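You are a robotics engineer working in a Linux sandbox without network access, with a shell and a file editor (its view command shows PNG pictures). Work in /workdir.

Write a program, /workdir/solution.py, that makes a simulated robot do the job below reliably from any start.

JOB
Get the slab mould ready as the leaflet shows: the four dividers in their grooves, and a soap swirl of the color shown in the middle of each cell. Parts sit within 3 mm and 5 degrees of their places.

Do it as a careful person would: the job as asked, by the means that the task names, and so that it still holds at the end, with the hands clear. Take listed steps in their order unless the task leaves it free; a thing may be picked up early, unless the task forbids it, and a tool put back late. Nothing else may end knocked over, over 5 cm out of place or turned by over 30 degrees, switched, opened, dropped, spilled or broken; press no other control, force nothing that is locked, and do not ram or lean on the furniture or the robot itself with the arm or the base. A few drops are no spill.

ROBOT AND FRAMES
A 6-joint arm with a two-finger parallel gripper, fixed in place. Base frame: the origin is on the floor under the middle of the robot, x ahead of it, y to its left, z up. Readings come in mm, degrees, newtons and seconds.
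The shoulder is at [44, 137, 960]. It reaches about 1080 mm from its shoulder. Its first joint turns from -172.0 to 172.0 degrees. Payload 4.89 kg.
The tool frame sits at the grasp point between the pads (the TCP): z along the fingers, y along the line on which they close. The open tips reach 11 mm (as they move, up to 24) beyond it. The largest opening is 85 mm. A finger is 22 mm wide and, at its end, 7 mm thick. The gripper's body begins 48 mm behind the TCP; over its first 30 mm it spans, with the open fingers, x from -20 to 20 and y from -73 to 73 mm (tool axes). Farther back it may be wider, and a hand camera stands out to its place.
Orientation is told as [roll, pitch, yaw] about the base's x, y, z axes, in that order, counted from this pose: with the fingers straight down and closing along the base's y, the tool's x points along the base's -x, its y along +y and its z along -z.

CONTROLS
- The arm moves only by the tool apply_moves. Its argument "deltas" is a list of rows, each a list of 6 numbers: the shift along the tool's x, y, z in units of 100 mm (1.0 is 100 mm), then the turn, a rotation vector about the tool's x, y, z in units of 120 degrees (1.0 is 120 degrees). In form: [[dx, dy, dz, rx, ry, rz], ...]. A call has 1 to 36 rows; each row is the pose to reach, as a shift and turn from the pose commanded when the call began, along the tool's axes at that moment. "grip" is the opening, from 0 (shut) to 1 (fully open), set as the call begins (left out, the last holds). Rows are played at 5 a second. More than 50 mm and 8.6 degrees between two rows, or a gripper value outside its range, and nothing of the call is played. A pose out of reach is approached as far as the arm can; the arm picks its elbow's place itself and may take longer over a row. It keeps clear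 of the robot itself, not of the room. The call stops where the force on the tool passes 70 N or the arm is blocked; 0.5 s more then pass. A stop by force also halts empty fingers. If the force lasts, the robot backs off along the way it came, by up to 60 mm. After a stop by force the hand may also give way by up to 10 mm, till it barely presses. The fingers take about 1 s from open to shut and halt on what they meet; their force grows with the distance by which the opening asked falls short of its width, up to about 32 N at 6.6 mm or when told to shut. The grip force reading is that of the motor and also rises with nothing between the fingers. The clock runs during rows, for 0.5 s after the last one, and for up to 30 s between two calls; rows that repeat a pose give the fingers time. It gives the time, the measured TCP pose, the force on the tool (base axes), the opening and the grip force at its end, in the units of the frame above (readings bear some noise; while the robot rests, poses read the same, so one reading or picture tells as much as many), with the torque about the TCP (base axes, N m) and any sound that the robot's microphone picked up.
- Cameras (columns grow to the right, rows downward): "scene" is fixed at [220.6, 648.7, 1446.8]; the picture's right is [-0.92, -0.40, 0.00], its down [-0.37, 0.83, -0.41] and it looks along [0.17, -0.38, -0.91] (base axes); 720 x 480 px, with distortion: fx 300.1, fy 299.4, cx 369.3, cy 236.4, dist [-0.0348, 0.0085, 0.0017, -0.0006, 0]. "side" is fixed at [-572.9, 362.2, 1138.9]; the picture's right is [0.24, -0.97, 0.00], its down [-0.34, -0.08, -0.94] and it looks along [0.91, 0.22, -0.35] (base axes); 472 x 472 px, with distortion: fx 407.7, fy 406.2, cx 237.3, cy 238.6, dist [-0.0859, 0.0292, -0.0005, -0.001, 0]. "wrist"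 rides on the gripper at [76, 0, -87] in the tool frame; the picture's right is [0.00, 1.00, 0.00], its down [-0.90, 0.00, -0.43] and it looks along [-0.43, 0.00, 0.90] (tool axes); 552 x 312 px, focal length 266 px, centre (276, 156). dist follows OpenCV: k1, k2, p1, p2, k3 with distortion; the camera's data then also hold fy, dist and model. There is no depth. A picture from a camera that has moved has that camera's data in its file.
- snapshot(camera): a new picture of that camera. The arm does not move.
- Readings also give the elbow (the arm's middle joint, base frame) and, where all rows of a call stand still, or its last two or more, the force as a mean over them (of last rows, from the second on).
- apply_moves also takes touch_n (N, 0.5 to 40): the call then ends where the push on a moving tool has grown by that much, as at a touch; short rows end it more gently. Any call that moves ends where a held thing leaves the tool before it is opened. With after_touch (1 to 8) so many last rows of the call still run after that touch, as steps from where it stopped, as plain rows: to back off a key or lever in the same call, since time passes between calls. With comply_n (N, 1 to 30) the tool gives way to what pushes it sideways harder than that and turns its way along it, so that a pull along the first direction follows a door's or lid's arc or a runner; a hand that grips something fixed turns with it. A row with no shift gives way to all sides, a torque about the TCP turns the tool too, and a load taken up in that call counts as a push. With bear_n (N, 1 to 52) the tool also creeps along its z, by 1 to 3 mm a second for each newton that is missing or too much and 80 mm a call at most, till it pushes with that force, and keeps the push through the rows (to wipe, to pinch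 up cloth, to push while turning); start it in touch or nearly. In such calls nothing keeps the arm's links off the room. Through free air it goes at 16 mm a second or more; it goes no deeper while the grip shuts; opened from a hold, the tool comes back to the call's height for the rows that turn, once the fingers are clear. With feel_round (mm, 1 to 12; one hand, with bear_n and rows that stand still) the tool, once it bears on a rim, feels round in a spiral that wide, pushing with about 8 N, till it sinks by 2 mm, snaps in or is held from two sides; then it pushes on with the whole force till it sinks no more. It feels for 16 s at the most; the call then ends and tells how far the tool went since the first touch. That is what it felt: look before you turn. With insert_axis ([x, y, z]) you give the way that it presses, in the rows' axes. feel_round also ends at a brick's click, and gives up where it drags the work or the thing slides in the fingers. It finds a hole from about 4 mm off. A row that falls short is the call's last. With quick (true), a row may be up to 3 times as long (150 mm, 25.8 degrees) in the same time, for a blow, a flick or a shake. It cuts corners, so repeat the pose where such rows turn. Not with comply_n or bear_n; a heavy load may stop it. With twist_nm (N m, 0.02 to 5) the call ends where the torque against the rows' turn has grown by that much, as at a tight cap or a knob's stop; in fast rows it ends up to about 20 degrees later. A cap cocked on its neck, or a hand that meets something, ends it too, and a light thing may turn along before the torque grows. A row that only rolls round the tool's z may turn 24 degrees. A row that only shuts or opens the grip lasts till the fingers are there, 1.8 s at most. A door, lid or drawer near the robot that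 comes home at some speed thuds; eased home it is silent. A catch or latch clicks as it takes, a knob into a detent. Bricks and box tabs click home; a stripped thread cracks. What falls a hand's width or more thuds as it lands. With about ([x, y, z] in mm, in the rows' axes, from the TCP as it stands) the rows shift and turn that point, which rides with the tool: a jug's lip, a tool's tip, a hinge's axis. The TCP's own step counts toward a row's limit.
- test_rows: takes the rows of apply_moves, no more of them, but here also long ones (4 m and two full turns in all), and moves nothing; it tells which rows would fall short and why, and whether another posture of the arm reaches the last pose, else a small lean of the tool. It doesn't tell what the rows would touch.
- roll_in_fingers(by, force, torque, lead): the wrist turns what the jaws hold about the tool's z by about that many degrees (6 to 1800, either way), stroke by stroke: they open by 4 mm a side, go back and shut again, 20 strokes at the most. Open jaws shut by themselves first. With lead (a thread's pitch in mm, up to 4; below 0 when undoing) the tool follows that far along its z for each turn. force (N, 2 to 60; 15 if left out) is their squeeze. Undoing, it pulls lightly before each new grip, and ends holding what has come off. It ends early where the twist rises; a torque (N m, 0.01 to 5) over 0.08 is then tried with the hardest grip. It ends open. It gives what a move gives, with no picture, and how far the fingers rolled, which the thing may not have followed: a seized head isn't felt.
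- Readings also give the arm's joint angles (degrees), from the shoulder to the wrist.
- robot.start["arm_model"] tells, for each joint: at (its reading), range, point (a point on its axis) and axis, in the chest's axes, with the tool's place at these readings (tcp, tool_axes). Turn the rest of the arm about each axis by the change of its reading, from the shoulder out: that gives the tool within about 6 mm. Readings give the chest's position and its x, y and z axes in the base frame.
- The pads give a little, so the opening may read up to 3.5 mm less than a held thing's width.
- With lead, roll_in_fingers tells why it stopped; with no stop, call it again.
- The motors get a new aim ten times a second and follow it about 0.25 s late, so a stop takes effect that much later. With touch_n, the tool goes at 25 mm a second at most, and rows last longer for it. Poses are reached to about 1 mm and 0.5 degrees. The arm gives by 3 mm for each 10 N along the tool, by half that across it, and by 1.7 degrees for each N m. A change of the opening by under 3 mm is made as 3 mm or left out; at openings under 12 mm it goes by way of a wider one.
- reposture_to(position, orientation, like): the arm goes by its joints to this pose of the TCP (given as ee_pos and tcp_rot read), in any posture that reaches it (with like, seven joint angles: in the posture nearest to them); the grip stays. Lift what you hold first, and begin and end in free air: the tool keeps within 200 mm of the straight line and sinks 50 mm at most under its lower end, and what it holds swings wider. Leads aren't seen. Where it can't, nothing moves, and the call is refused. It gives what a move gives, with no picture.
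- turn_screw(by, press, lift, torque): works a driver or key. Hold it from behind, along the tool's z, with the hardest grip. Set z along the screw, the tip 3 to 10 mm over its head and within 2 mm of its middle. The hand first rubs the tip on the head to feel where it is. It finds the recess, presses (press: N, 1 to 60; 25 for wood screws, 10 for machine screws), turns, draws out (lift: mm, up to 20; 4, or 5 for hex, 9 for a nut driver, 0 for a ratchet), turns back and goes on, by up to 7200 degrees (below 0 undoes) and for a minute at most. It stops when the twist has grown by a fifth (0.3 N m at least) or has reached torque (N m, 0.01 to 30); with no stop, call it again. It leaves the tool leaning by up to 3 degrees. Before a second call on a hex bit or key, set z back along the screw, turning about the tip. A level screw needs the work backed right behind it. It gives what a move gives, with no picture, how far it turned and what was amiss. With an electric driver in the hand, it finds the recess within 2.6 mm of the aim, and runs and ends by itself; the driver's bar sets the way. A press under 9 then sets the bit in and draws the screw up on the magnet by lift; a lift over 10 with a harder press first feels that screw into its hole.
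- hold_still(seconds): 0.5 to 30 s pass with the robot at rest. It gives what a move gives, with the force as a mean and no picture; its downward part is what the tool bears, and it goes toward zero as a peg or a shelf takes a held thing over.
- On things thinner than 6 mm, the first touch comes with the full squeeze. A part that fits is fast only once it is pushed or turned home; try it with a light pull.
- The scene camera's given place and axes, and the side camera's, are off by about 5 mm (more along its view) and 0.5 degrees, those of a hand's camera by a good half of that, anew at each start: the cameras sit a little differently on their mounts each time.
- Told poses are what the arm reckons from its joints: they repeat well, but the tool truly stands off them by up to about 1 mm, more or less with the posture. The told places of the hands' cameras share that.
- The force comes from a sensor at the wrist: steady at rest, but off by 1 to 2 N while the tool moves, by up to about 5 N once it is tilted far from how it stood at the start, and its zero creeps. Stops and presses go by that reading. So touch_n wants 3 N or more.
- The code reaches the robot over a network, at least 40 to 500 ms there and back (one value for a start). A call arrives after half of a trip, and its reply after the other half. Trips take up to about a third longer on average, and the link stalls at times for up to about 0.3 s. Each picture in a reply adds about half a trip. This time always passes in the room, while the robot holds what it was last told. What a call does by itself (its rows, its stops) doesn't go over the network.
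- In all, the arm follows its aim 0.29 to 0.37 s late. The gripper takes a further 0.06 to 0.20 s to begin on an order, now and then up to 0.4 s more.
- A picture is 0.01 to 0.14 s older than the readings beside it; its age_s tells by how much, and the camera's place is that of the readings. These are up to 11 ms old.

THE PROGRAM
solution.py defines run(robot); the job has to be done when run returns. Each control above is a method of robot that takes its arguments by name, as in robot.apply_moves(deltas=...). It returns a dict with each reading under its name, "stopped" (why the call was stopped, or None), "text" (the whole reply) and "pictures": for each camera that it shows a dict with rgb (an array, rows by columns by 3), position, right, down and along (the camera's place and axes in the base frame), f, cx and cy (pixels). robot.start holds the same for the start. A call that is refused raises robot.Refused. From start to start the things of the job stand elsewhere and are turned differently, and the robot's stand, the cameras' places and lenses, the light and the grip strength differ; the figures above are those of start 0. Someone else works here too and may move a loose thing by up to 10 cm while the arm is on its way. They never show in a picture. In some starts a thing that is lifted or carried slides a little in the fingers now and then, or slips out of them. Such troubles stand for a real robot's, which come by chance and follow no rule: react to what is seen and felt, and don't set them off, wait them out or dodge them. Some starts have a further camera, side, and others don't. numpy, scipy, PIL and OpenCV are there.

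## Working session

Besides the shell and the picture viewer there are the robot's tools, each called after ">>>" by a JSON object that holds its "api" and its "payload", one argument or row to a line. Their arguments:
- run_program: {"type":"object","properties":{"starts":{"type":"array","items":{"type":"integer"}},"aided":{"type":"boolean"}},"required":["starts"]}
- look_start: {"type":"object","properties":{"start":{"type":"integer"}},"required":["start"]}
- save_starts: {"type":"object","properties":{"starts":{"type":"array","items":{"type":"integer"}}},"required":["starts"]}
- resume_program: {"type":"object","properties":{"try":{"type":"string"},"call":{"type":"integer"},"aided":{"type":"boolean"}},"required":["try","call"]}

Start 0 reads:
time: 0.0
ee_pos: [527.0, 190.9, 988.1]
tcp_rot: [0.0, 0.0, 0.0]
ft_force: [0.0, 0.0, 0.0]
torque: [0.0, 0.0, 0.0]
grip_width: 85.2
grasp_force: 0.1
joint angles: [6.8, 3.5, 0.0, 109.7, 113.2, 90.0, 6.8]
elbow: [85.1, 10.1, 1383.9]
chest position: [-0.1, -0.0, 959.9]
chest axes: [[1.0, -0.0002, 0.0], [0.0002, 1.0, 0.0], [0.0, 0.0, 1.0]]
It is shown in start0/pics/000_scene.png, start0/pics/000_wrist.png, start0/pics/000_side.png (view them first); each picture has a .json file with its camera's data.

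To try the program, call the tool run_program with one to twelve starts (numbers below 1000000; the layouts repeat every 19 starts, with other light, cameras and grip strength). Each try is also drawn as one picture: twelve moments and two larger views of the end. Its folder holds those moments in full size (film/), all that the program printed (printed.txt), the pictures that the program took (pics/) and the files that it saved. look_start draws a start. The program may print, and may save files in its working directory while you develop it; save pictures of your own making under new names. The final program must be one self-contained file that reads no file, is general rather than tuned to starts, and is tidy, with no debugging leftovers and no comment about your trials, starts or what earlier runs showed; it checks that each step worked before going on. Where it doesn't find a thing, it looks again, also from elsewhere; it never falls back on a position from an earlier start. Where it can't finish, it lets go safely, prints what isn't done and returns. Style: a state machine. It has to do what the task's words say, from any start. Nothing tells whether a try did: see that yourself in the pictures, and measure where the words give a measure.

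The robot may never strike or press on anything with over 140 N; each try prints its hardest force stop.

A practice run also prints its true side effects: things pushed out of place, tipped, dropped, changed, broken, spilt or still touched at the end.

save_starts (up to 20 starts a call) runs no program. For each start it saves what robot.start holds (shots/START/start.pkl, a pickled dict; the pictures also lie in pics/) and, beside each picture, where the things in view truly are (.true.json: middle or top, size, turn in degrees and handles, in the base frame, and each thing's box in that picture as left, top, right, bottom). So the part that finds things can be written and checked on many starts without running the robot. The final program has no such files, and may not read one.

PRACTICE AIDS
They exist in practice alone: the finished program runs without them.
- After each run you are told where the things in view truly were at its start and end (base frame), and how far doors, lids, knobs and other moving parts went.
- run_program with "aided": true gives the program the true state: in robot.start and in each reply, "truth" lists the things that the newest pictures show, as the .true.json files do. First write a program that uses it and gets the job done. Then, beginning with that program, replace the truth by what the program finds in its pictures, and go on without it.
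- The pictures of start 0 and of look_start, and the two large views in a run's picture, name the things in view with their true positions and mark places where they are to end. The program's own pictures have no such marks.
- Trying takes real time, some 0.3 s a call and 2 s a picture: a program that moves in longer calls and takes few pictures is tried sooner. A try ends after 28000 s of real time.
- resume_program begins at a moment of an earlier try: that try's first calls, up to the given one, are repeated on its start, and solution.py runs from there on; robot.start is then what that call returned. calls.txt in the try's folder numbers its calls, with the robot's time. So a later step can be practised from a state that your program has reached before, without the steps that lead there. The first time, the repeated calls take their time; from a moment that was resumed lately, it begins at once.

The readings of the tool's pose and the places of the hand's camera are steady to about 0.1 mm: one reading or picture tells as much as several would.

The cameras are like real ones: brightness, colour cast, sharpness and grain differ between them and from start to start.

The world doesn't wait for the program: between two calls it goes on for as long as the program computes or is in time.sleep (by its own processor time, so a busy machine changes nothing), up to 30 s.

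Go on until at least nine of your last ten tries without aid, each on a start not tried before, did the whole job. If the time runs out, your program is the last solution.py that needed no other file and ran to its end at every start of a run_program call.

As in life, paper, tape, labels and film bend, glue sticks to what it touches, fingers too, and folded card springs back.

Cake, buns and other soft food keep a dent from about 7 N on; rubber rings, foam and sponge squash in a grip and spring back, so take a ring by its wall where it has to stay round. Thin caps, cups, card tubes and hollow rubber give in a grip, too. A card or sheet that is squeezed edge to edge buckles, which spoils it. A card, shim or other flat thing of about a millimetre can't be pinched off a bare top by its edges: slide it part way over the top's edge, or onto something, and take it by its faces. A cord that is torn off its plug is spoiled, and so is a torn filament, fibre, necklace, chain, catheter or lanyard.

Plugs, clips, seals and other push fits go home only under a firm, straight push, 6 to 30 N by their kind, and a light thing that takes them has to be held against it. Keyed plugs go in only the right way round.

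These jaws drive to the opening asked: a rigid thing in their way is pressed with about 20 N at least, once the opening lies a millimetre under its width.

```bash
cd /workdir; ls -laR . | head -50; cat start0/pics/*.json; nproc; python3 -c "import cv2,numpy,scipy,sys;print(cv2.__version__,numpy.__version__,scipy.__version__,sys.version)"
```

```text
.:
total 16
drwxr-xr-x  4 agent agent 4096 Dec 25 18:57 .
drwxr-xr-x 22 root  root  4096 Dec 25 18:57 ..
drwxr-xr-x  2 agent agent 4096 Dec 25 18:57 pics
drwxr-xr-x  3 agent agent 4096 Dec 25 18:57 start0

./pics:
total 8
drwxr-xr-x 2 agent agent 4096 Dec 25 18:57 .
drwxr-xr-x 4 agent agent 4096 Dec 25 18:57 ..

./start0:
total 12
drwxr-xr-x 3 agent agent 4096 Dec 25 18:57 .
drwxr-xr-x 4 agent agent 4096 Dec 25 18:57 ..
drwxr-xr-x 2 agent agent 4096 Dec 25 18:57 pics

./start0/pics:
total 1064
drwxr-xr-x 2 agent agent   4096 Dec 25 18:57 .
drwxr-xr-x 3 agent agent   4096 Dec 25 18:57 ..
-rw-r--r-- 1 agent agent    275 Jan  1  1970 000_scene.json
-rw-r--r-- 1 agent agent 546795 Jan  1  1970 000_scene.png
-rw-r--r-- 1 agent agent    273 Jan  1  1970 000_side.json
-rw-r--r-- 1 agent agent 312893 Jan  1  1970 000_side.png
-rw-r--r-- 1 agent agent    195 Jan  1  1970 000_wrist.json
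-rw-r--r-- 1 agent agent 203733 Jan  1  1970 000_wrist.png
{"position": [220.6, 648.7, 1446.8], "right": [-0.9153, -0.4029, 0.0], "down": [-0.3667, 0.833, -0.4143], "along": [0.1669, -0.3792, -0.9102], "f": 300.1, "cx": 369.3, "cy": 236.4, "fy": 299.4, "dist": [-0.0348, 0.0085, 0.0017, -0.0006, 0], "model": "radial", "age_s": 0.028}{"position": [-572.9, 362.2, 1138.9], "right": [0.2389, -0.971, 0.0], "down": [-0.3387, -0.0833, -0.9372], "along": [0.91, 0.2239, -0.3488], "f": 407.7, "cx": 237.3, "cy": 238.6, "fy": 406.2, "dist": [-0.0859, 0.0292, -0.0005, -0.001, 0], "model": "radial", "age_s": 0.038}{"position": [450.5, 190.5, 1074.7], "right": [0.0006, 1.0, -0.0003], "down": [0.9024, -0.0004, 0.4308], "along": [0.4308, -0.0005, -0.9024], "f": 266.5, "cx": 276.0, "cy": 156.0, "age_s": 0.032}2
4.12.0 2.3.5 1.16.1 3.13.15 (main, Aug  5 2026, 12:25:43) [GCC 15.3.0]
```

View /workdir/start0/pics/000_scene.png

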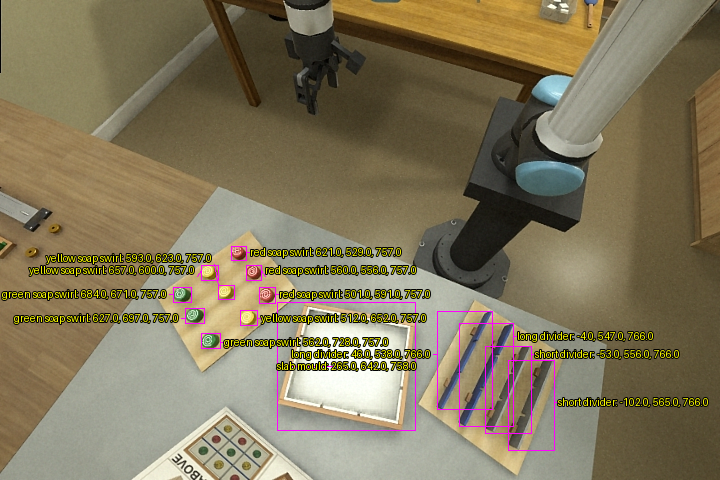

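View /workdir/start0/pics/000_wrist.png

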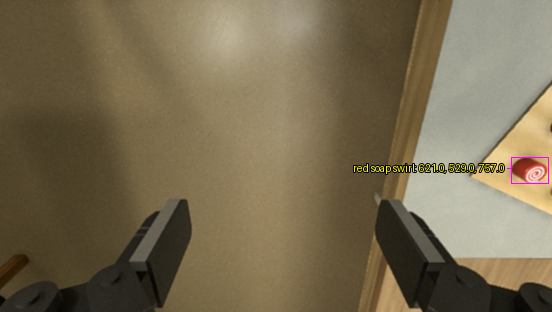

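View /workdir/start0/pics/000_side.png

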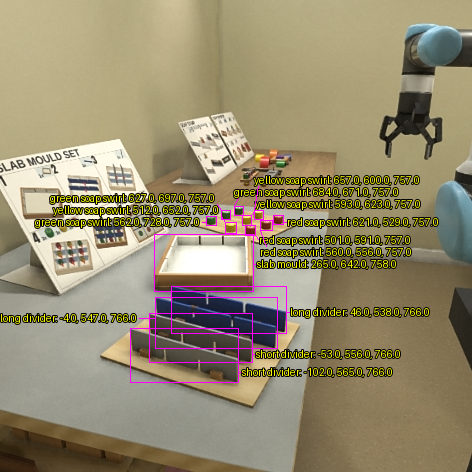

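>>> {"api": "save_starts", "payload": {
  "starts": [0,1,2,3,4,5,6,7,8,9,10,11,12,13,14,15,16,17,18]
}}

```text
shots/0: start.pkl, pics/000_scene.true.json, pics/000_wrist.true.json, pics/000_side.true.json
shots/1: start.pkl, pics/000_scene.true.json, pics/000_wrist.true.json, pics/000_side.true.json
shots/2: start.pkl, pics/000_scene.true.json, pics/000_wrist.true.json, pics/000_side.true.json
shots/3: start.pkl, pics/000_scene.true.json, pics/000_wrist.true.json, pics/000_side.true.json
shots/4: start.pkl, pics/000_scene.true.json, pics/000_wrist.true.json, pics/000_side.true.json
shots/5: start.pkl, pics/000_scene.true.json, pics/000_wrist.true.json, pics/000_side.true.json
shots/6: start.pkl, pics/000_scene.true.json, pics/000_wrist.true.json, pics/000_side.true.json
shots/7: start.pkl, pics/000_scene.true.json, pics/000_wrist.true.json, pics/000_side.true.json
shots/8: start.pkl, pics/000_scene.true.json, pics/000_wrist.true.json, pics/000_side.true.json
shots/9: start.pkl, pics/000_scene.true.json, pics/000_wrist.true.json, pics/000_side.true.json
shots/10: start.pkl, pics/000_scene.true.json, pics/000_wrist.true.json, pics/000_side.true.json
shots/11: start.pkl, pics/000_scene.true.json, pics/000_wrist.true.json, pics/000_side.true.json
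shots/12: start.pkl, pics/000_scene.true.json, pics/000_wrist.true.json, pics/000_side.true.json
shots/13: start.pkl, pics/000_scene.true.json, pics/000_wrist.true.json, pics/000_side.true.json
shots/14: start.pkl, pics/000_scene.true.json, pics/000_wrist.true.json, pics/000_side.true.json
shots/15: start.pkl, pics/000_scene.true.json, pics/000_wrist.true.json, pics/000_side.true.json
shots/16: start.pkl, pics/000_scene.true.json, pics/000_wrist.true.json, pics/000_side.true.json
shots/17: start.pkl, pics/000_scene.true.json, pics/000_wrist.true.json, pics/000_side.true.json
shots/18: start.pkl, pics/000_scene.true.json, pics/000_wrist.true.json, pics/000_side.true.json
```

```bash
cd /workdir; ls shots/0 shots/0/pics; cat shots/0/pics/000_scene.true.json; echo; python3 -c "
import pickle
d=pickle.load(open('shots/0/start.pkl','rb'))
for k,v in d.items():
    if k=='pictures':
        for c,p in v.items(): print(c,{a:(b if a!='rgb' else b.shape) for a,b in p.items()})
    else: print(k,repr(v))
"
```

```text
shots/0:
pics
start.pkl

shots/0/pics:
000_scene.json
000_scene.png
000_scene.true.json
000_side.json
000_side.png
000_side.true.json
000_wrist.json
000_wrist.png
000_wrist.true.json
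{"time_s": 0.0, "things": [{"name": "slab mould", "centre": [265.0, 642.0, 758.0], "size": [246.0, 204.0, 37.0], "yaw": 13.0, "tilt": 0, "foot_top_z": [740.0, 777.0], "box": [277, 302, 415, 430]}, {"name": "long divider", "centre": [-4.0, 547.0, 766.0], "size": [226.0, 4.0, 40.0], "yaw": 80.0, "tilt": 0, "foot_top_z": [746.0, 786.0], "box": [459, 323, 513, 426]}, {"name": "short divider", "centre": [-102.0, 565.0, 766.0], "size": [184.0, 4.0, 40.0], "yaw": 80.0, "tilt": 0, "foot_top_z": [746.0, 786.0], "box": [508, 360, 554, 450]}, {"name": "long divider", "centre": [46.0, 538.0, 766.0], "size": [226.0, 4.0, 40.0], "yaw": 80.0, "tilt": 0, "foot_top_z": [746.0, 786.0], "box": [437, 311, 492, 409]}, {"name": "short divider", "centre": [-53.0, 556.0, 766.0], "size": [184.0, 4.0, 40.0], "yaw": 80.0, "tilt": 0, "foot_top_z": [746.0, 786.0], "box": [485, 346, 531, 433]}, {"name": "red soap swirl", "centre": [501.0, 591.0, 757.0], "size": [30.0, 30.0, 22.0], "yaw": -115.0, "tilt": 0, "foot_top_z": [746.0, 768.0], "box": [259, 287, 275, 303]}, {"name": "yellow soap swirl", "centre": [512.0, 652.0, 757.0], "size": [30.0, 30.0, 22.0], "yaw": -41.0, "tilt": 0, "foot_top_z": [746.0, 768.0], "box": [240, 310, 257, 325]}, {"name": "green soap swirl", "centre": [562.0, 728.0, 757.0], "size": [30.0, 30.0, 22.0], "yaw": -21.0, "tilt": 0, "foot_top_z": [746.0, 768.0], "box": [201, 333, 220, 348]}, {"name": "yellow soap swirl", "centre": [593.0, 623.0, 757.0], "size": [30.0, 30.0, 22.0], "yaw": 26.0, "tilt": 0, "foot_top_z": [746.0, 768.0], "box": [218, 285, 234, 299]}, {"name": "green soap swirl", "centre": [627.0, 697.0, 757.0], "size": [30.0, 30.0, 22.0], "yaw": 73.0, "tilt": 0, "foot_top_z": [746.0, 768.0], "box": [185, 308, 204, 323]}, {"name": "red soap swirl", "centre": [560.0, 556.0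, 757.0], "size": [30.0, 30.0, 22.0], "yaw": 120.0, "tilt": 0, "foot_top_z": [746.0, 768.0], "box": [246, 265, 261, 280]}, {"name": "green soap swirl", "centre": [684.0, 671.0, 757.0], "size": [30.0, 30.0, 22.0], "yaw": 167.0, "tilt": 0, "foot_top_z": [746.0, 768.0], "box": [173, 287, 191, 302]}, {"name": "red soap swirl", "centre": [621.0, 529.0, 757.0], "size": [30.0, 30.0, 22.0], "yaw": -146.0, "tilt": 0, "foot_top_z": [746.0, 768.0], "box": [231, 246, 246, 260]}, {"name": "yellow soap swirl", "centre": [657.0, 600.0, 757.0], "size": [30.0, 30.0, 22.0], "yaw": -99.0, "tilt": 0, "foot_top_z": [746.0, 768.0], "box": [201, 265, 218, 280]}]}
stopped None
text 'time: 0.0\nee_pos: [527.0, 190.9, 988.1]\ntcp_rot: [0.0, 0.0, 0.0]\nft_force: [0.0, 0.0, 0.0]\ntorque: [0.0, 0.0, 0.0]\ngrip_width: 85.2\ngrasp_force: 0.1\njoint angles: [6.8, 3.5, 0.0, 109.7, 113.2, 90.0, 6.8]\nelbow: [85.1, 10.1, 1383.9]\nchest position: [-0.1, -0.0, 959.9]\nchest axes: [[1.0, -0.0002, 0.0], [0.0002, 1.0, 0.0], [0.0, 0.0, 1.0]]'
time 0.0
ee_pos [527.0, 190.9, 988.1]
tcp_rot [0.0, 0.0, 0.0]
ft_force [0.0, 0.0, 0.0]
torque [0.0, 0.0, 0.0]
grip_width 85.2
grasp_force 0.1
joint angles [6.8, 3.5, 0.0, 109.7, 113.2, 90.0, 6.8]
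elbow [85.1, 10.1, 1383.9]
chest position [-0.1, -0.0, 959.9]
chest axes [[1.0, -0.0002, 0.0], [0.0002, 1.0, 0.0], [0.0, 0.0, 1.0]]
scene {'position': array([ 220.6,  648.7, 1446.8]), 'right': array([-0.9153, -0.4029,  0.    ]), 'down': array([-0.3667,  0.833 , -0.4143]), 'along': array([ 0.1669, -0.3792, -0.9102]), 'f': 300.1, 'cx': 369.3, 'cy': 236.4, 'fy': 299.4, 'dist': array([-0.0348,  0.0085,  0.0017, -0.0006,  0.    ]), 'model': 'radial', 'age_s': 0.028, 'rgb': (480, 720, 3)}
wrist {'position': array([ 450.5,  190.5, 1074.7]), 'right': array([ 6.e-04,  1.e+00, -3.e-04]), 'down': array([ 9.024e-01, -4.000e-04,  4.308e-01]), 'along': array([ 4.308e-01, -5.000e-04, -9.024e-01]), 'f': 266.5, 'cx': 276.0, 'cy': 156.0, 'age_s': 0.032, 'rgb': (312, 552, 3)}
side {'position': array([-572.9,  362.2, 1138.9]), 'right': array([ 0.2389, -0.971 ,  0.    ]), 'down': array([-0.3387, -0.0833, -0.9372]), 'along': array([ 0.91  ,  0.2239, -0.3488]), 'f': 407.7, 'cx': 237.3, 'cy': 238.6, 'fy': 406.2, 'dist': array([-0.0859,  0.0292, -0.0005, -0.001 ,  0.    ]), 'model': 'radial', 'age_s': 0.038, 'rgb': (472, 472, 3)}
arm_model {'at': [6.82, 3.49, 0.0, 109.67, 113.18, 89.99, 6.84], 'range': [[-170.0, 170.0], [-95.0, 112.0], [0.0, 0.0], [2.0, 164.0], [-66.0, 273.0], [-170.0, 170.0], [-175.0, 175.0]], 'point': [[60.0, 0.0, 0.0], [43.6, 137.0, 0.0], [43.6, 137.0, 0.0], [84.9, 10.0, 424.2], [442.7, 52.8, 270.0], [427.6, 178.9, 270.0], [526.9, 190.8, 170.0]], 'axis': [[0.0, 0.0, 1.0], [-0.1187, 0.9929, 0.0], [0.0, 0.0, 0.0], [-0.1187, 0.9929, 0.0], [0.1187, -0.9929, 0.0], [-0.9929, -0.1187, -0.0003], [0.0002, 0.0001, -1.0]], 'slides': [False, False, False, False, False, False, False], 'tcp': [527.0, 190.8, 28.0], 'tool_axes': [[-1.0, 0.0004, -0.0002], [0.0004, 1.0, 0.0001], [0.0002, 0.0001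, -1.0]]}
```

```bash
cd /workdir; mkdir -p v; cat > mont.py <<'E'
import pickle,cv2,numpy as np,json,sys
def load(i): return pickle.load(open(f'shots/{i}/start.pkl','rb'))
for i in range(19):
    d=load(i)
    print(i,d['ee_pos'],d['tcp_rot'],d['joint angles'],d['chest position'],d['chest axes'][0],list(d['pictures']), d['pictures']['scene']['position'],d['pictures']['scene']['along'],d['pictures']['scene']['f'],d['pictures']['scene']['rgb'].shape,d['pictures']['wrist']['f'],d['pictures']['wrist']['rgb'].shape)
    t=json.load(open(f'shots/{i}/pics/000_scene.true.json'))['things']
    for x in t:
        if 'swirl' not in x['name']: print('    ',x['name'],x['centre'],x['size'],x['yaw'],x['foot_top_z'])
    s=[x for x in t if 'swirl' in x['name']]
    print('    ',len(s),sorted(x['name'].split()[0] for x in s),np.mean([x['centre'] for x in s],0).round(),s[0]['size'])
for g in range(5):
    ims=[]
    for i in range(g*4,g*4+4):
        if i<19:
            im=load(i)['pictures']['scene']['rgb'][...,::-1].copy()
            im=cv2.resize(im,(720,480))
            cv2.putText(im,str(i),(10,30),0,1,(0,0,255),2)
        else: im=np.zeros((480,720,3),np.uint8)
        ims.append(im)
    cv2.imwrite(f'v/scenes{g}.png',np.vstack([np.hstack(ims[:2]),np.hstack(ims[2:])]))
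E
python3 mont.py
```

```text
0 [527.0, 190.9, 988.1] [0.0, 0.0, 0.0] [6.8, 3.5, 0.0, 109.7, 113.2, 90.0, 6.8] [-0.1, -0.0, 959.9] [1.0, -0.0002, 0.0] ['scene', 'wrist', 'side'] [ 220.6  648.7 1446.8] [ 0.1669 -0.3792 -0.9102] 300.1 (480, 720, 3) 266.5 (312, 552, 3)
     slab mould [265.0, 642.0, 758.0] [246.0, 204.0, 37.0] 13.0 [740.0, 777.0]
     long divider [-4.0, 547.0, 766.0] [226.0, 4.0, 40.0] 80.0 [746.0, 786.0]
     short divider [-102.0, 565.0, 766.0] [184.0, 4.0, 40.0] 80.0 [746.0, 786.0]
     long divider [46.0, 538.0, 766.0] [226.0, 4.0, 40.0] 80.0 [746.0, 786.0]
     short divider [-53.0, 556.0, 766.0] [184.0, 4.0, 40.0] 80.0 [746.0, 786.0]
     9 ['green', 'green', 'green', 'red', 'red', 'red', 'yellow', 'yellow', 'yellow'] [591. 627. 757.] [30.0, 30.0, 22.0]
1 [390.8, 265.4, 1011.9] [0.0, 0.1, 0.0] [20.3, -9.3, 0.0, 118.0, 108.6, 89.9, 20.3] [0.1, -0.0, 960.1] [1.0, -0.0002, 0.0] ['scene', 'wrist', 'side'] [ 220.8  499.9 1446.6] [ 0.2166 -0.0135 -0.9762] 327.5 (480, 720, 3) 266.5 (312, 552, 3)
     slab mould [360.0, 686.0, 758.0] [246.0, 204.0, 37.0] -163.0 [740.0, 777.0]
     long divider [78.0, 643.0, 766.0] [226.0, 4.0, 40.0] 84.0 [746.0, 786.0]
     short divider [-22.0, 654.0, 766.0] [184.0, 4.0, 40.0] 84.0 [746.0, 786.0]
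     long divider [127.0, 637.0, 766.0] [226.0, 4.0, 40.0] 84.0 [746.0, 786.0]
     short divider [28.0, 648.0, 766.0] [184.0, 4.0, 40.0] 84.0 [746.0, 786.0]
     9 ['green', 'green', 'green', 'red', 'red', 'red', 'yellow', 'yellow', 'yellow'] [676. 636. 757.] [30.0, 30.0, 22.0]
2 [179.1, 459.3, 1001.5] [0.0, 0.0, 0.0] [59.1, -1.4, 0.0, 112.5, 111.1, 90.0, 59.1] [-0.0, 0.1, 959.9] [1.0, -0.0002, 0.0] ['scene', 'wrist', 'side'] [ 399.9  649.1 1446.6] [-0.0279 -0.2463 -0.9688] 352.7 (480, 720, 3) 266.5 (312, 552, 3)
     slab mould [367.0, 693.0, 758.0] [246.0, 204.0, 37.0] 0.0 [740.0, 777.0]
     long divider [85.0, 590.0, 766.0] [226.0, 4.0, 40.0] 82.0 [746.0, 786.0]
     short divider [-14.0, 604.0, 766.0] [184.0, 4.0, 40.0] 82.0 [746.0, 786.0]
     long divider [135.0, 583.0, 766.0] [226.0, 4.0, 40.0] 82.0 [746.0, 786.0]
     short divider [36.0, 597.0, 766.0] [184.0, 4.0, 40.0] 82.0 [746.0, 786.0]
     divider board [61.0, 593.0, 749.0] [220.0, 260.0, 18.0] -8.0 [740.0, 758.0]
     9 ['green', 'green', 'green', 'red', 'red', 'red', 'yellow', 'yellow', 'yellow'] [645. 641. 757.] [30.0, 30.0, 22.0]
3 [324.4, 505.6, 1082.6] [0.0, -0.1, 0.0] [48.9, 9.0, 0.0, 89.1, 98.1, 90.1, 48.8] [-0.2, -0.1, 959.9] [1.0, -0.0002, 0.0] ['scene', 'wrist', 'side'] [  50.7  649.2 1446.6] [ 0.1905 -0.2381 -0.9524] 338.7 (480, 720, 3) 266.5 (312, 552, 3)
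     slab mould [269.0, 629.0, 758.0] [246.0, 204.0, 37.0] -81.0 [740.0, 777.0]
     long divider [-20.0, 649.0, 766.0] [226.0, 4.0, 40.0] 99.0 [746.0, 786.0]
     short divider [-119.0, 634.0, 766.0] [184.0, 4.0, 40.0] 99.0 [746.0, 786.0]
     long divider [29.0, 657.0, 766.0] [226.0, 4.0, 40.0] 99.0 [746.0, 786.0]
     short divider [-69.0, 641.0, 766.0] [184.0, 4.0, 40.0] 99.0 [746.0, 786.0]
     9 ['green', 'green', 'green', 'red', 'red', 'red', 'yellow', 'yellow', 'yellow'] [609. 647. 757.] [30.0, 30.0, 22.0]
4 [-44.9, 612.5, 1031.8] [0.1, -0.1, -0.2] [87.3, 17.2, 0.0, 86.4, 103.7, 90.1, 87.5] [0.1, 0.0, 960.2] [1.0, -0.0002, 0.0] ['scene', 'wrist', 'side'] [  50.7  650.3 1446.6] [ 0.2052  0.0848 -0.975 ] 353.5 (480, 720, 3) 266.5 (312, 552, 3)
     slab mould [360.0, 646.0, 758.0] [246.0, 204.0, 37.0] -82.0 [740.0, 777.0]
     long divider [48.0, 572.0, 766.0] [226.0, 4.0, 40.0] 84.0 [746.0, 786.0]
     short divider [-52.0, 582.0, 766.0] [184.0, 4.0, 40.0] 84.0 [746.0, 786.0]
     long divider [97.0, 567.0, 766.0] [226.0, 4.0, 40.0] 84.0 [746.0, 786.0]
     short divider [-2.0, 577.0, 766.0] [184.0, 4.0, 40.0] 84.0 [746.0, 786.0]
     divider board [23.0, 574.0, 749.0] [220.0, 260.0, 18.0] -6.0 [740.0, 758.0]
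     9 ['green', 'green', 'green', 'red', 'red', 'red', 'yellow', 'yellow', 'yellow'] [629. 622. 757.] [30.0, 30.0, 22.0]
5 [428.6, 256.6, 988.8] [0.0, 0.1, 0.0] [17.5, -4.3, 0.0, 117.3, 112.8, 90.0, 17.5] [-0.1, -0.0, 960.1] [1.0, 0.0, 0.0] ['scene', 'wrist', 'side'] [ 400.3  648.5 1446.8] [ 0.0767 -0.4192 -0.9046] 360.5 (480, 720, 3) 266.5 (312, 552, 3)
     slab mould [615.0, 338.0, 758.0] [246.0, 204.0, 37.0] -129.0 [740.0, 777.0]
     long divider [416.0, 517.0, 766.0] [226.0, 4.0, 40.0] 37.0 [746.0, 786.0]
     short divider [357.0, 597.0, 766.0] [184.0, 4.0, 40.0] 37.0 [746.0, 786.0]
     long divider [446.0, 476.0, 766.0] [226.0, 4.0, 40.0] 37.0 [746.0, 786.0]
     short divider [387.0, 557.0, 766.0] [184.0, 4.0, 40.0] 37.0 [746.0, 786.0]
     divider board [402.0, 537.0, 749.0] [220.0, 260.0, 18.0] -53.0 [740.0, 758.0]
     9 ['green', 'green', 'green', 'red', 'red', 'red', 'yellow', 'yellow', 'yellow'] [860. 123. 757.] [30.0, 30.0, 22.0]
6 [328.6, 306.8, 1032.5] [0.0, 0.0, -0.1] [29.6, -12.8, 0.0, 117.5, 104.8, 90.0, 29.7] [-0.1, -0.0, 959.9] [1.0, -0.0002, 0.0] ['scene', 'wrist', 'side'] [  50.5  648.3 1446.7] [ 0.1181 -0.4516 -0.8844] 337.5 (480, 720, 3) 266.5 (312, 552, 3)
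     slab mould [262.0, 585.0, 758.0] [246.0, 204.0, 37.0] 175.0 [740.0, 777.0]
     long divider [1.0, 533.0, 766.0] [226.0, 4.0, 40.0] 99.0 [746.0, 786.0]
     short divider [-98.0, 518.0, 766.0] [184.0, 4.0, 40.0] 99.0 [746.0, 786.0]
     long divider [51.0, 541.0, 766.0] [226.0, 4.0, 40.0] 99.0 [746.0, 786.0]
     short divider [-48.0, 526.0, 766.0] [184.0, 4.0, 40.0] 99.0 [746.0, 786.0]
     10 ['green', 'green', 'green', 'red', 'red', 'red', 'swirl', 'yellow', 'yellow', 'yellow'] [562. 516. 755.] [30.0, 30.0, 22.0]
7 [545.2, -146.8, 1034.3] [0.0, 0.0, 0.1] [-32.2, 1.7, 0.0, 104.4, 106.1, 90.0, -32.2] [-0.0, 0.1, 960.0] [1.0, 0.0002, 0.0] ['scene', 'wrist', 'side'] [  51.8  648.2 1447.5] [ 0.5123 -0.4954 -0.7015] 352.4 (480, 720, 3) 266.5 (312, 552, 3)
     slab mould [655.0, 322.0, 758.0] [246.0, 204.0, 37.0] -150.0 [740.0, 777.0]
     long divider [427.0, 528.0, 766.0] [226.0, 4.0, 40.0] 63.0 [746.0, 786.0]
     short divider [337.0, 572.0, 766.0] [184.0, 4.0, 40.0] 63.0 [746.0, 786.0]
     long divider [471.0, 505.0, 766.0] [226.0, 4.0, 40.0] 63.0 [746.0, 786.0]
     short divider [382.0, 550.0, 766.0] [184.0, 4.0, 40.0] 63.0 [746.0, 786.0]
     9 ['green', 'green', 'green', 'red', 'red', 'red', 'yellow', 'yellow', 'yellow'] [818.  88. 757.] [30.0, 30.0, 22.0]
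8 [147.7, 458.0, 998.9] [0.0, 0.1, 0.0] [62.4, -2.5, 0.0, 113.9, 111.4, 89.9, 62.5] [-0.1, 0.1, 960.0] [1.0, -0.0002, 0.0] ['scene', 'wrist', 'side'] [ 400.5  649.2 1446.6] [ 0.138  -0.2288 -0.9636] 288.2 (480, 720, 3) 266.5 (312, 552, 3)
     slab mould [341.0, 633.0, 758.0] [246.0, 204.0, 37.0] -179.0 [740.0, 777.0]
     long divider [42.0, 580.0, 766.0] [226.0, 4.0, 40.0] 81.0 [746.0, 786.0]
     short divider [-57.0, 596.0, 766.0] [184.0, 4.0, 40.0] 81.0 [746.0, 786.0]
     long divider [92.0, 572.0, 766.0] [226.0, 4.0, 40.0] 81.0 [746.0, 786.0]
     short divider [-7.0, 588.0, 766.0] [184.0, 4.0, 40.0] 81.0 [746.0, 786.0]
     divider board [18.0, 584.0, 749.0] [220.0, 260.0, 18.0] -9.0 [740.0, 758.0]
     9 ['green', 'green', 'green', 'red', 'red', 'red', 'yellow', 'yellow', 'yellow'] [640. 564. 757.] [30.0, 30.0, 22.0]
9 [88.8, 569.1, 1082.9] [0.0, 0.0, 0.0] [73.5, 8.9, 0.0, 89.2, 98.1, 90.0, 73.6] [-0.0, 0.1, 960.1] [1.0, -0.0002, 0.0] ['scene', 'wrist', 'side'] [ 399.7  650.2 1446.5] [-0.0866  0.0788 -0.9931] 312.1 (480, 720, 3) 266.5 (312, 552, 3)
     slab mould [304.0, 583.0, 758.0] [246.0, 204.0, 37.0] 3.0 [740.0, 777.0]
     long divider [33.0, 520.0, 766.0] [226.0, 4.0, 40.0] 98.0 [746.0, 786.0]
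     short divider [-66.0, 506.0, 766.0] [184.0, 4.0, 40.0] 98.0 [746.0, 786.0]
     long divider [82.0, 527.0, 766.0] [226.0, 4.0, 40.0] 98.0 [746.0, 786.0]
     short divider [-17.0, 513.0, 766.0] [184.0, 4.0, 40.0] 98.0 [746.0, 786.0]
     divider board [8.0, 517.0, 749.0] [220.0, 260.0, 18.0] 8.0 [740.0, 758.0]
     9 ['green', 'green', 'green', 'red', 'red', 'red', 'yellow', 'yellow', 'yellow'] [641. 542. 757.] [30.0, 30.0, 22.0]
10 [542.2, 128.0, 1018.2] [0.0, 0.0, 0.0] [-0.7, 1.2, 0.0, 107.4, 108.5, 90.0, -0.7] [-0.0, -0.2, 959.9] [1.0, 0.0002, 0.0] ['scene', 'wrist', 'side'] [ 399.5  648.  1447.2] [-0.1334 -0.5699 -0.8108] 374.6 (480, 720, 3) 266.5 (312, 552, 3)
     slab mould [505.0, 270.0, 758.0] [246.0, 204.0, 37.0] -38.0 [740.0, 777.0]
     long divider [273.0, 446.0, 766.0] [226.0, 4.0, 40.0] 45.0 [746.0, 786.0]
     short divider [202.0, 517.0, 766.0] [184.0, 4.0, 40.0] 45.0 [746.0, 786.0]
     long divider [308.0, 411.0, 766.0] [226.0, 4.0, 40.0] 45.0 [746.0, 786.0]
     short divider [237.0, 481.0, 766.0] [184.0, 4.0, 40.0] 45.0 [746.0, 786.0]
     10 ['green', 'green', 'green', 'red', 'red', 'red', 'swirl', 'yellow', 'yellow', 'yellow'] [673.  26. 756.] [30.0, 30.0, 22.0]
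11 [389.8, 507.1, 995.8] [0.0, 0.1, 0.0] [44.2, 16.4, 0.0, 92.9, 109.2, 90.0, 44.1] [0.0, 0.0, 960.0] [1.0, -0.0002, 0.0] ['scene', 'wrist', 'side'] [  51.2  649.8 1286.7] [ 0.3214 -0.0536 -0.9454] 256.6 (480, 720, 3) 266.5 (312, 552, 3)
     slab mould [296.0, 682.0, 758.0] [246.0, 204.0, 37.0] -83.0 [740.0, 777.0]
     long divider [9.0, 680.0, 766.0] [226.0, 4.0, 40.0] 75.0 [746.0, 786.0]
     short divider [-88.0, 706.0, 766.0] [184.0, 4.0, 40.0] 75.0 [746.0, 786.0]
     long divider [57.0, 668.0, 766.0] [226.0, 4.0, 40.0] 75.0 [746.0, 786.0]
     short divider [-39.0, 693.0, 766.0] [184.0, 4.0, 40.0] 75.0 [746.0, 786.0]
     10 ['green', 'green', 'green', 'red', 'red', 'red', 'swirl', 'yellow', 'yellow', 'yellow'] [556. 632. 756.] [30.0, 30.0, 22.0]
12 [510.3, 231.3, 993.8] [0.0, 0.0, 0.0] [11.9, 3.4, 0.0, 108.8, 112.3, 90.0, 11.9] [0.1, -0.1, 960.2] [1.0, -0.0002, 0.0] ['scene', 'wrist', 'side'] [ 400.1  499.6 1446.5] [ 0.0307 -0.1227 -0.992 ] 333.8 (480, 720, 3) 266.5 (312, 552, 3)
     slab mould [300.0, 596.0, 758.0] [246.0, 204.0, 37.0] 3.0 [740.0, 777.0]
     long divider [-31.0, 585.0, 766.0] [226.0, 4.0, 40.0] 77.0 [746.0, 786.0]
     short divider [-128.0, 609.0, 766.0] [184.0, 4.0, 40.0] 77.0 [746.0, 786.0]
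     long divider [18.0, 574.0, 766.0] [226.0, 4.0, 40.0] 77.0 [746.0, 786.0]
     short divider [-79.0, 597.0, 766.0] [184.0, 4.0, 40.0] 77.0 [746.0, 786.0]
     10 ['green', 'green', 'green', 'red', 'red', 'red', 'swirl', 'yellow', 'yellow', 'yellow'] [591. 499. 755.] [30.0, 30.0, 22.0]
13 [608.7, 110.0, 1026.9] [0.0, 0.0, -0.1] [-2.5, 9.1, 0.0, 97.3, 106.3, 90.0, -2.5] [0.1, -0.1, 960.0] [1.0, -0.0002, 0.0] ['scene', 'wrist', 'side'] [  50.5  499.7 1286.5] [ 0.1343 -0.097  -0.9862] 256.6 (480, 720, 3) 266.5 (312, 552, 3)
     slab mould [313.0, 543.0, 758.0] [246.0, 204.0, 37.0] 78.0 [740.0, 777.0]
     long divider [24.0, 457.0, 766.0] [226.0, 4.0, 40.0] 73.0 [746.0, 786.0]
     short divider [-72.0, 485.0, 766.0] [184.0, 4.0, 40.0] 73.0 [746.0, 786.0]
     long divider [72.0, 443.0, 766.0] [226.0, 4.0, 40.0] 73.0 [746.0, 786.0]
     short divider [-24.0, 471.0, 766.0] [184.0, 4.0, 40.0] 73.0 [746.0, 786.0]
     10 ['green', 'green', 'green', 'red', 'red', 'red', 'swirl', 'yellow', 'yellow', 'yellow'] [661. 447. 756.] [30.0, 30.0, 22.0]
14 [451.1, 462.7, 991.9] [0.0, 0.0, 0.0] [37.0, 16.7, 0.0, 93.2, 109.9, 90.0, 37.0] [0.2, -0.1, 960.1] [1.0, 0.0002, 0.0] ['scene', 'wrist', 'side'] [ 220.8 -497.  1288.2] [ 0.2302  0.8263 -0.514 ] 319.0 (480, 720, 3) 266.5 (312, 552, 3)
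     slab mould [618.0, 354.0, 758.0] [246.0, 204.0, 37.0] -94.0 [740.0, 777.0]
     long divider [419.0, 565.0, 766.0] [226.0, 4.0, 40.0] 54.0 [746.0, 786.0]
     short divider [338.0, 623.0, 766.0] [184.0, 4.0, 40.0] 54.0 [746.0, 786.0]
     long divider [460.0, 535.0, 766.0] [226.0, 4.0, 40.0] 54.0 [746.0, 786.0]
     short divider [379.0, 594.0, 766.0] [184.0, 4.0, 40.0] 54.0 [746.0, 786.0]
     divider board [399.0, 579.0, 749.0] [220.0, 260.0, 18.0] -36.0 [740.0, 758.0]
     slab mould leaflet [868.0, 534.0, 873.0] [420.0, 193.0, 265.0] -48.0 [740.0, 1005.0]
     9 ['green', 'green', 'green', 'red', 'red', 'red', 'yellow', 'yellow', 'yellow'] [787. 117. 757.] [30.0, 30.0, 22.0]
15 [607.2, -123.3, 1040.3] [0.0, 0.0, 0.0] [-26.5, 8.8, 0.0, 95.7, 104.5, 90.0, -26.5] [-0.0, -0.1, 960.0] [1.0, 0.0002, 0.0] ['scene', 'wrist', 'side'] [ 399.5  498.5 1286.8] [-0.1365 -0.4207 -0.8969] 256.6 (480, 720, 3) 266.5 (312, 552, 3)
     slab mould [515.0, 275.0, 758.0] [246.0, 204.0, 37.0] -34.0 [740.0, 777.0]
     long divider [304.0, 448.0, 766.0] [226.0, 4.0, 40.0] 46.0 [746.0, 786.0]
     short divider [232.0, 517.0, 766.0] [184.0, 4.0, 40.0] 46.0 [746.0, 786.0]
     long divider [340.0, 414.0, 766.0] [226.0, 4.0, 40.0] 46.0 [746.0, 786.0]
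     short divider [268.0, 483.0, 766.0] [184.0, 4.0, 40.0] 46.0 [746.0, 786.0]
     10 ['green', 'green', 'green', 'red', 'red', 'red', 'swirl', 'yellow', 'yellow', 'yellow'] [685. -18. 756.] [30.0, 30.0, 22.0]
16 [556.6, 63.0, 1039.4] [-0.1, 0.0, 0.0] [-8.3, 0.6, 0.0, 104.7, 105.3, 90.1, -8.2] [-0.2, -0.0, 959.8] [1.0, 0.0, 0.0] ['scene', 'wrist', 'side'] [ 399.6  498.8 1446.7] [-0.1183 -0.3531 -0.9281] 268.3 (480, 720, 3) 266.5 (312, 552, 3)
     slab mould [341.0, 594.0, 758.0] [246.0, 204.0, 37.0] 6.0 [740.0, 777.0]
     long divider [20.0, 533.0, 766.0] [226.0, 4.0, 40.0] 101.0 [746.0, 786.0]
     short divider [-79.0, 514.0, 766.0] [184.0, 4.0, 40.0] 101.0 [746.0, 786.0]
     long divider [69.0, 543.0, 766.0] [226.0, 4.0, 40.0] 101.0 [746.0, 786.0]
     short divider [-29.0, 524.0, 766.0] [184.0, 4.0, 40.0] 101.0 [746.0, 786.0]
     9 ['green', 'green', 'green', 'red', 'red', 'red', 'yellow', 'yellow', 'yellow'] [624. 512. 757.] [30.0, 30.0, 22.0]
17 [36.1, 476.3, 1024.2] [0.0, 0.0, 0.0] [76.5, -2.2, 0.0, 109.8, 107.6, 90.0, 76.5] [0.1, 0.1, 960.0] [1.0, -0.0002, 0.0] ['scene', 'wrist', 'side'] [ 220.1  649.3 1446.6] [ 0.0413 -0.1851 -0.9819] 329.9 (480, 720, 3) 266.5 (312, 552, 3)
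     slab mould [378.0, 590.0, 758.0] [246.0, 204.0, 37.0] 21.0 [740.0, 777.0]
     long divider [67.0, 573.0, 766.0] [226.0, 4.0, 40.0] 70.0 [746.0, 786.0]
     short divider [-27.0, 607.0, 766.0] [184.0, 4.0, 40.0] 70.0 [746.0, 786.0]
     long divider [114.0, 556.0, 766.0] [226.0, 4.0, 40.0] 70.0 [746.0, 786.0]
     short divider [20.0, 590.0, 766.0] [184.0, 4.0, 40.0] 70.0 [746.0, 786.0]
     divider board [44.0, 581.0, 749.0] [220.0, 260.0, 18.0] -20.0 [740.0, 758.0]
     9 ['green', 'green', 'green', 'red', 'red', 'red', 'yellow', 'yellow', 'yellow'] [671. 547. 757.] [30.0, 30.0, 22.0]
18 [409.1, 397.4, 1016.5] [0.0, 0.0, 0.0] [34.0, 5.4, 0.0, 103.1, 108.5, 90.0, 34.0] [-0.1, -0.1, 960.1] [1.0, 0.0002, 0.0] ['scene', 'wrist', 'side'] [  49.5 -497.2 1447.9] [-0.1393  0.7922 -0.5941] 301.3 (480, 720, 3) 266.5 (312, 552, 3)
     slab mould [523.0, 290.0, 758.0] [246.0, 204.0, 37.0] -53.0 [740.0, 777.0]
     long divider [288.0, 409.0, 766.0] [226.0, 4.0, 40.0] 44.0 [746.0, 786.0]
     short divider [219.0, 481.0, 766.0] [184.0, 4.0, 40.0] 44.0 [746.0, 786.0]
     long divider [323.0, 373.0, 766.0] [226.0, 4.0, 40.0] 44.0 [746.0, 786.0]
     short divider [254.0, 445.0, 766.0] [184.0, 4.0, 40.0] 44.0 [746.0, 786.0]
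     divider board [271.0, 427.0, 749.0] [220.0, 260.0, 18.0] -46.0 [740.0, 758.0]
     9 ['green', 'green', 'green', 'red', 'red', 'red', 'yellow', 'yellow', 'yellow'] [718.  70. 757.] [30.0, 30.0, 22.0]
```

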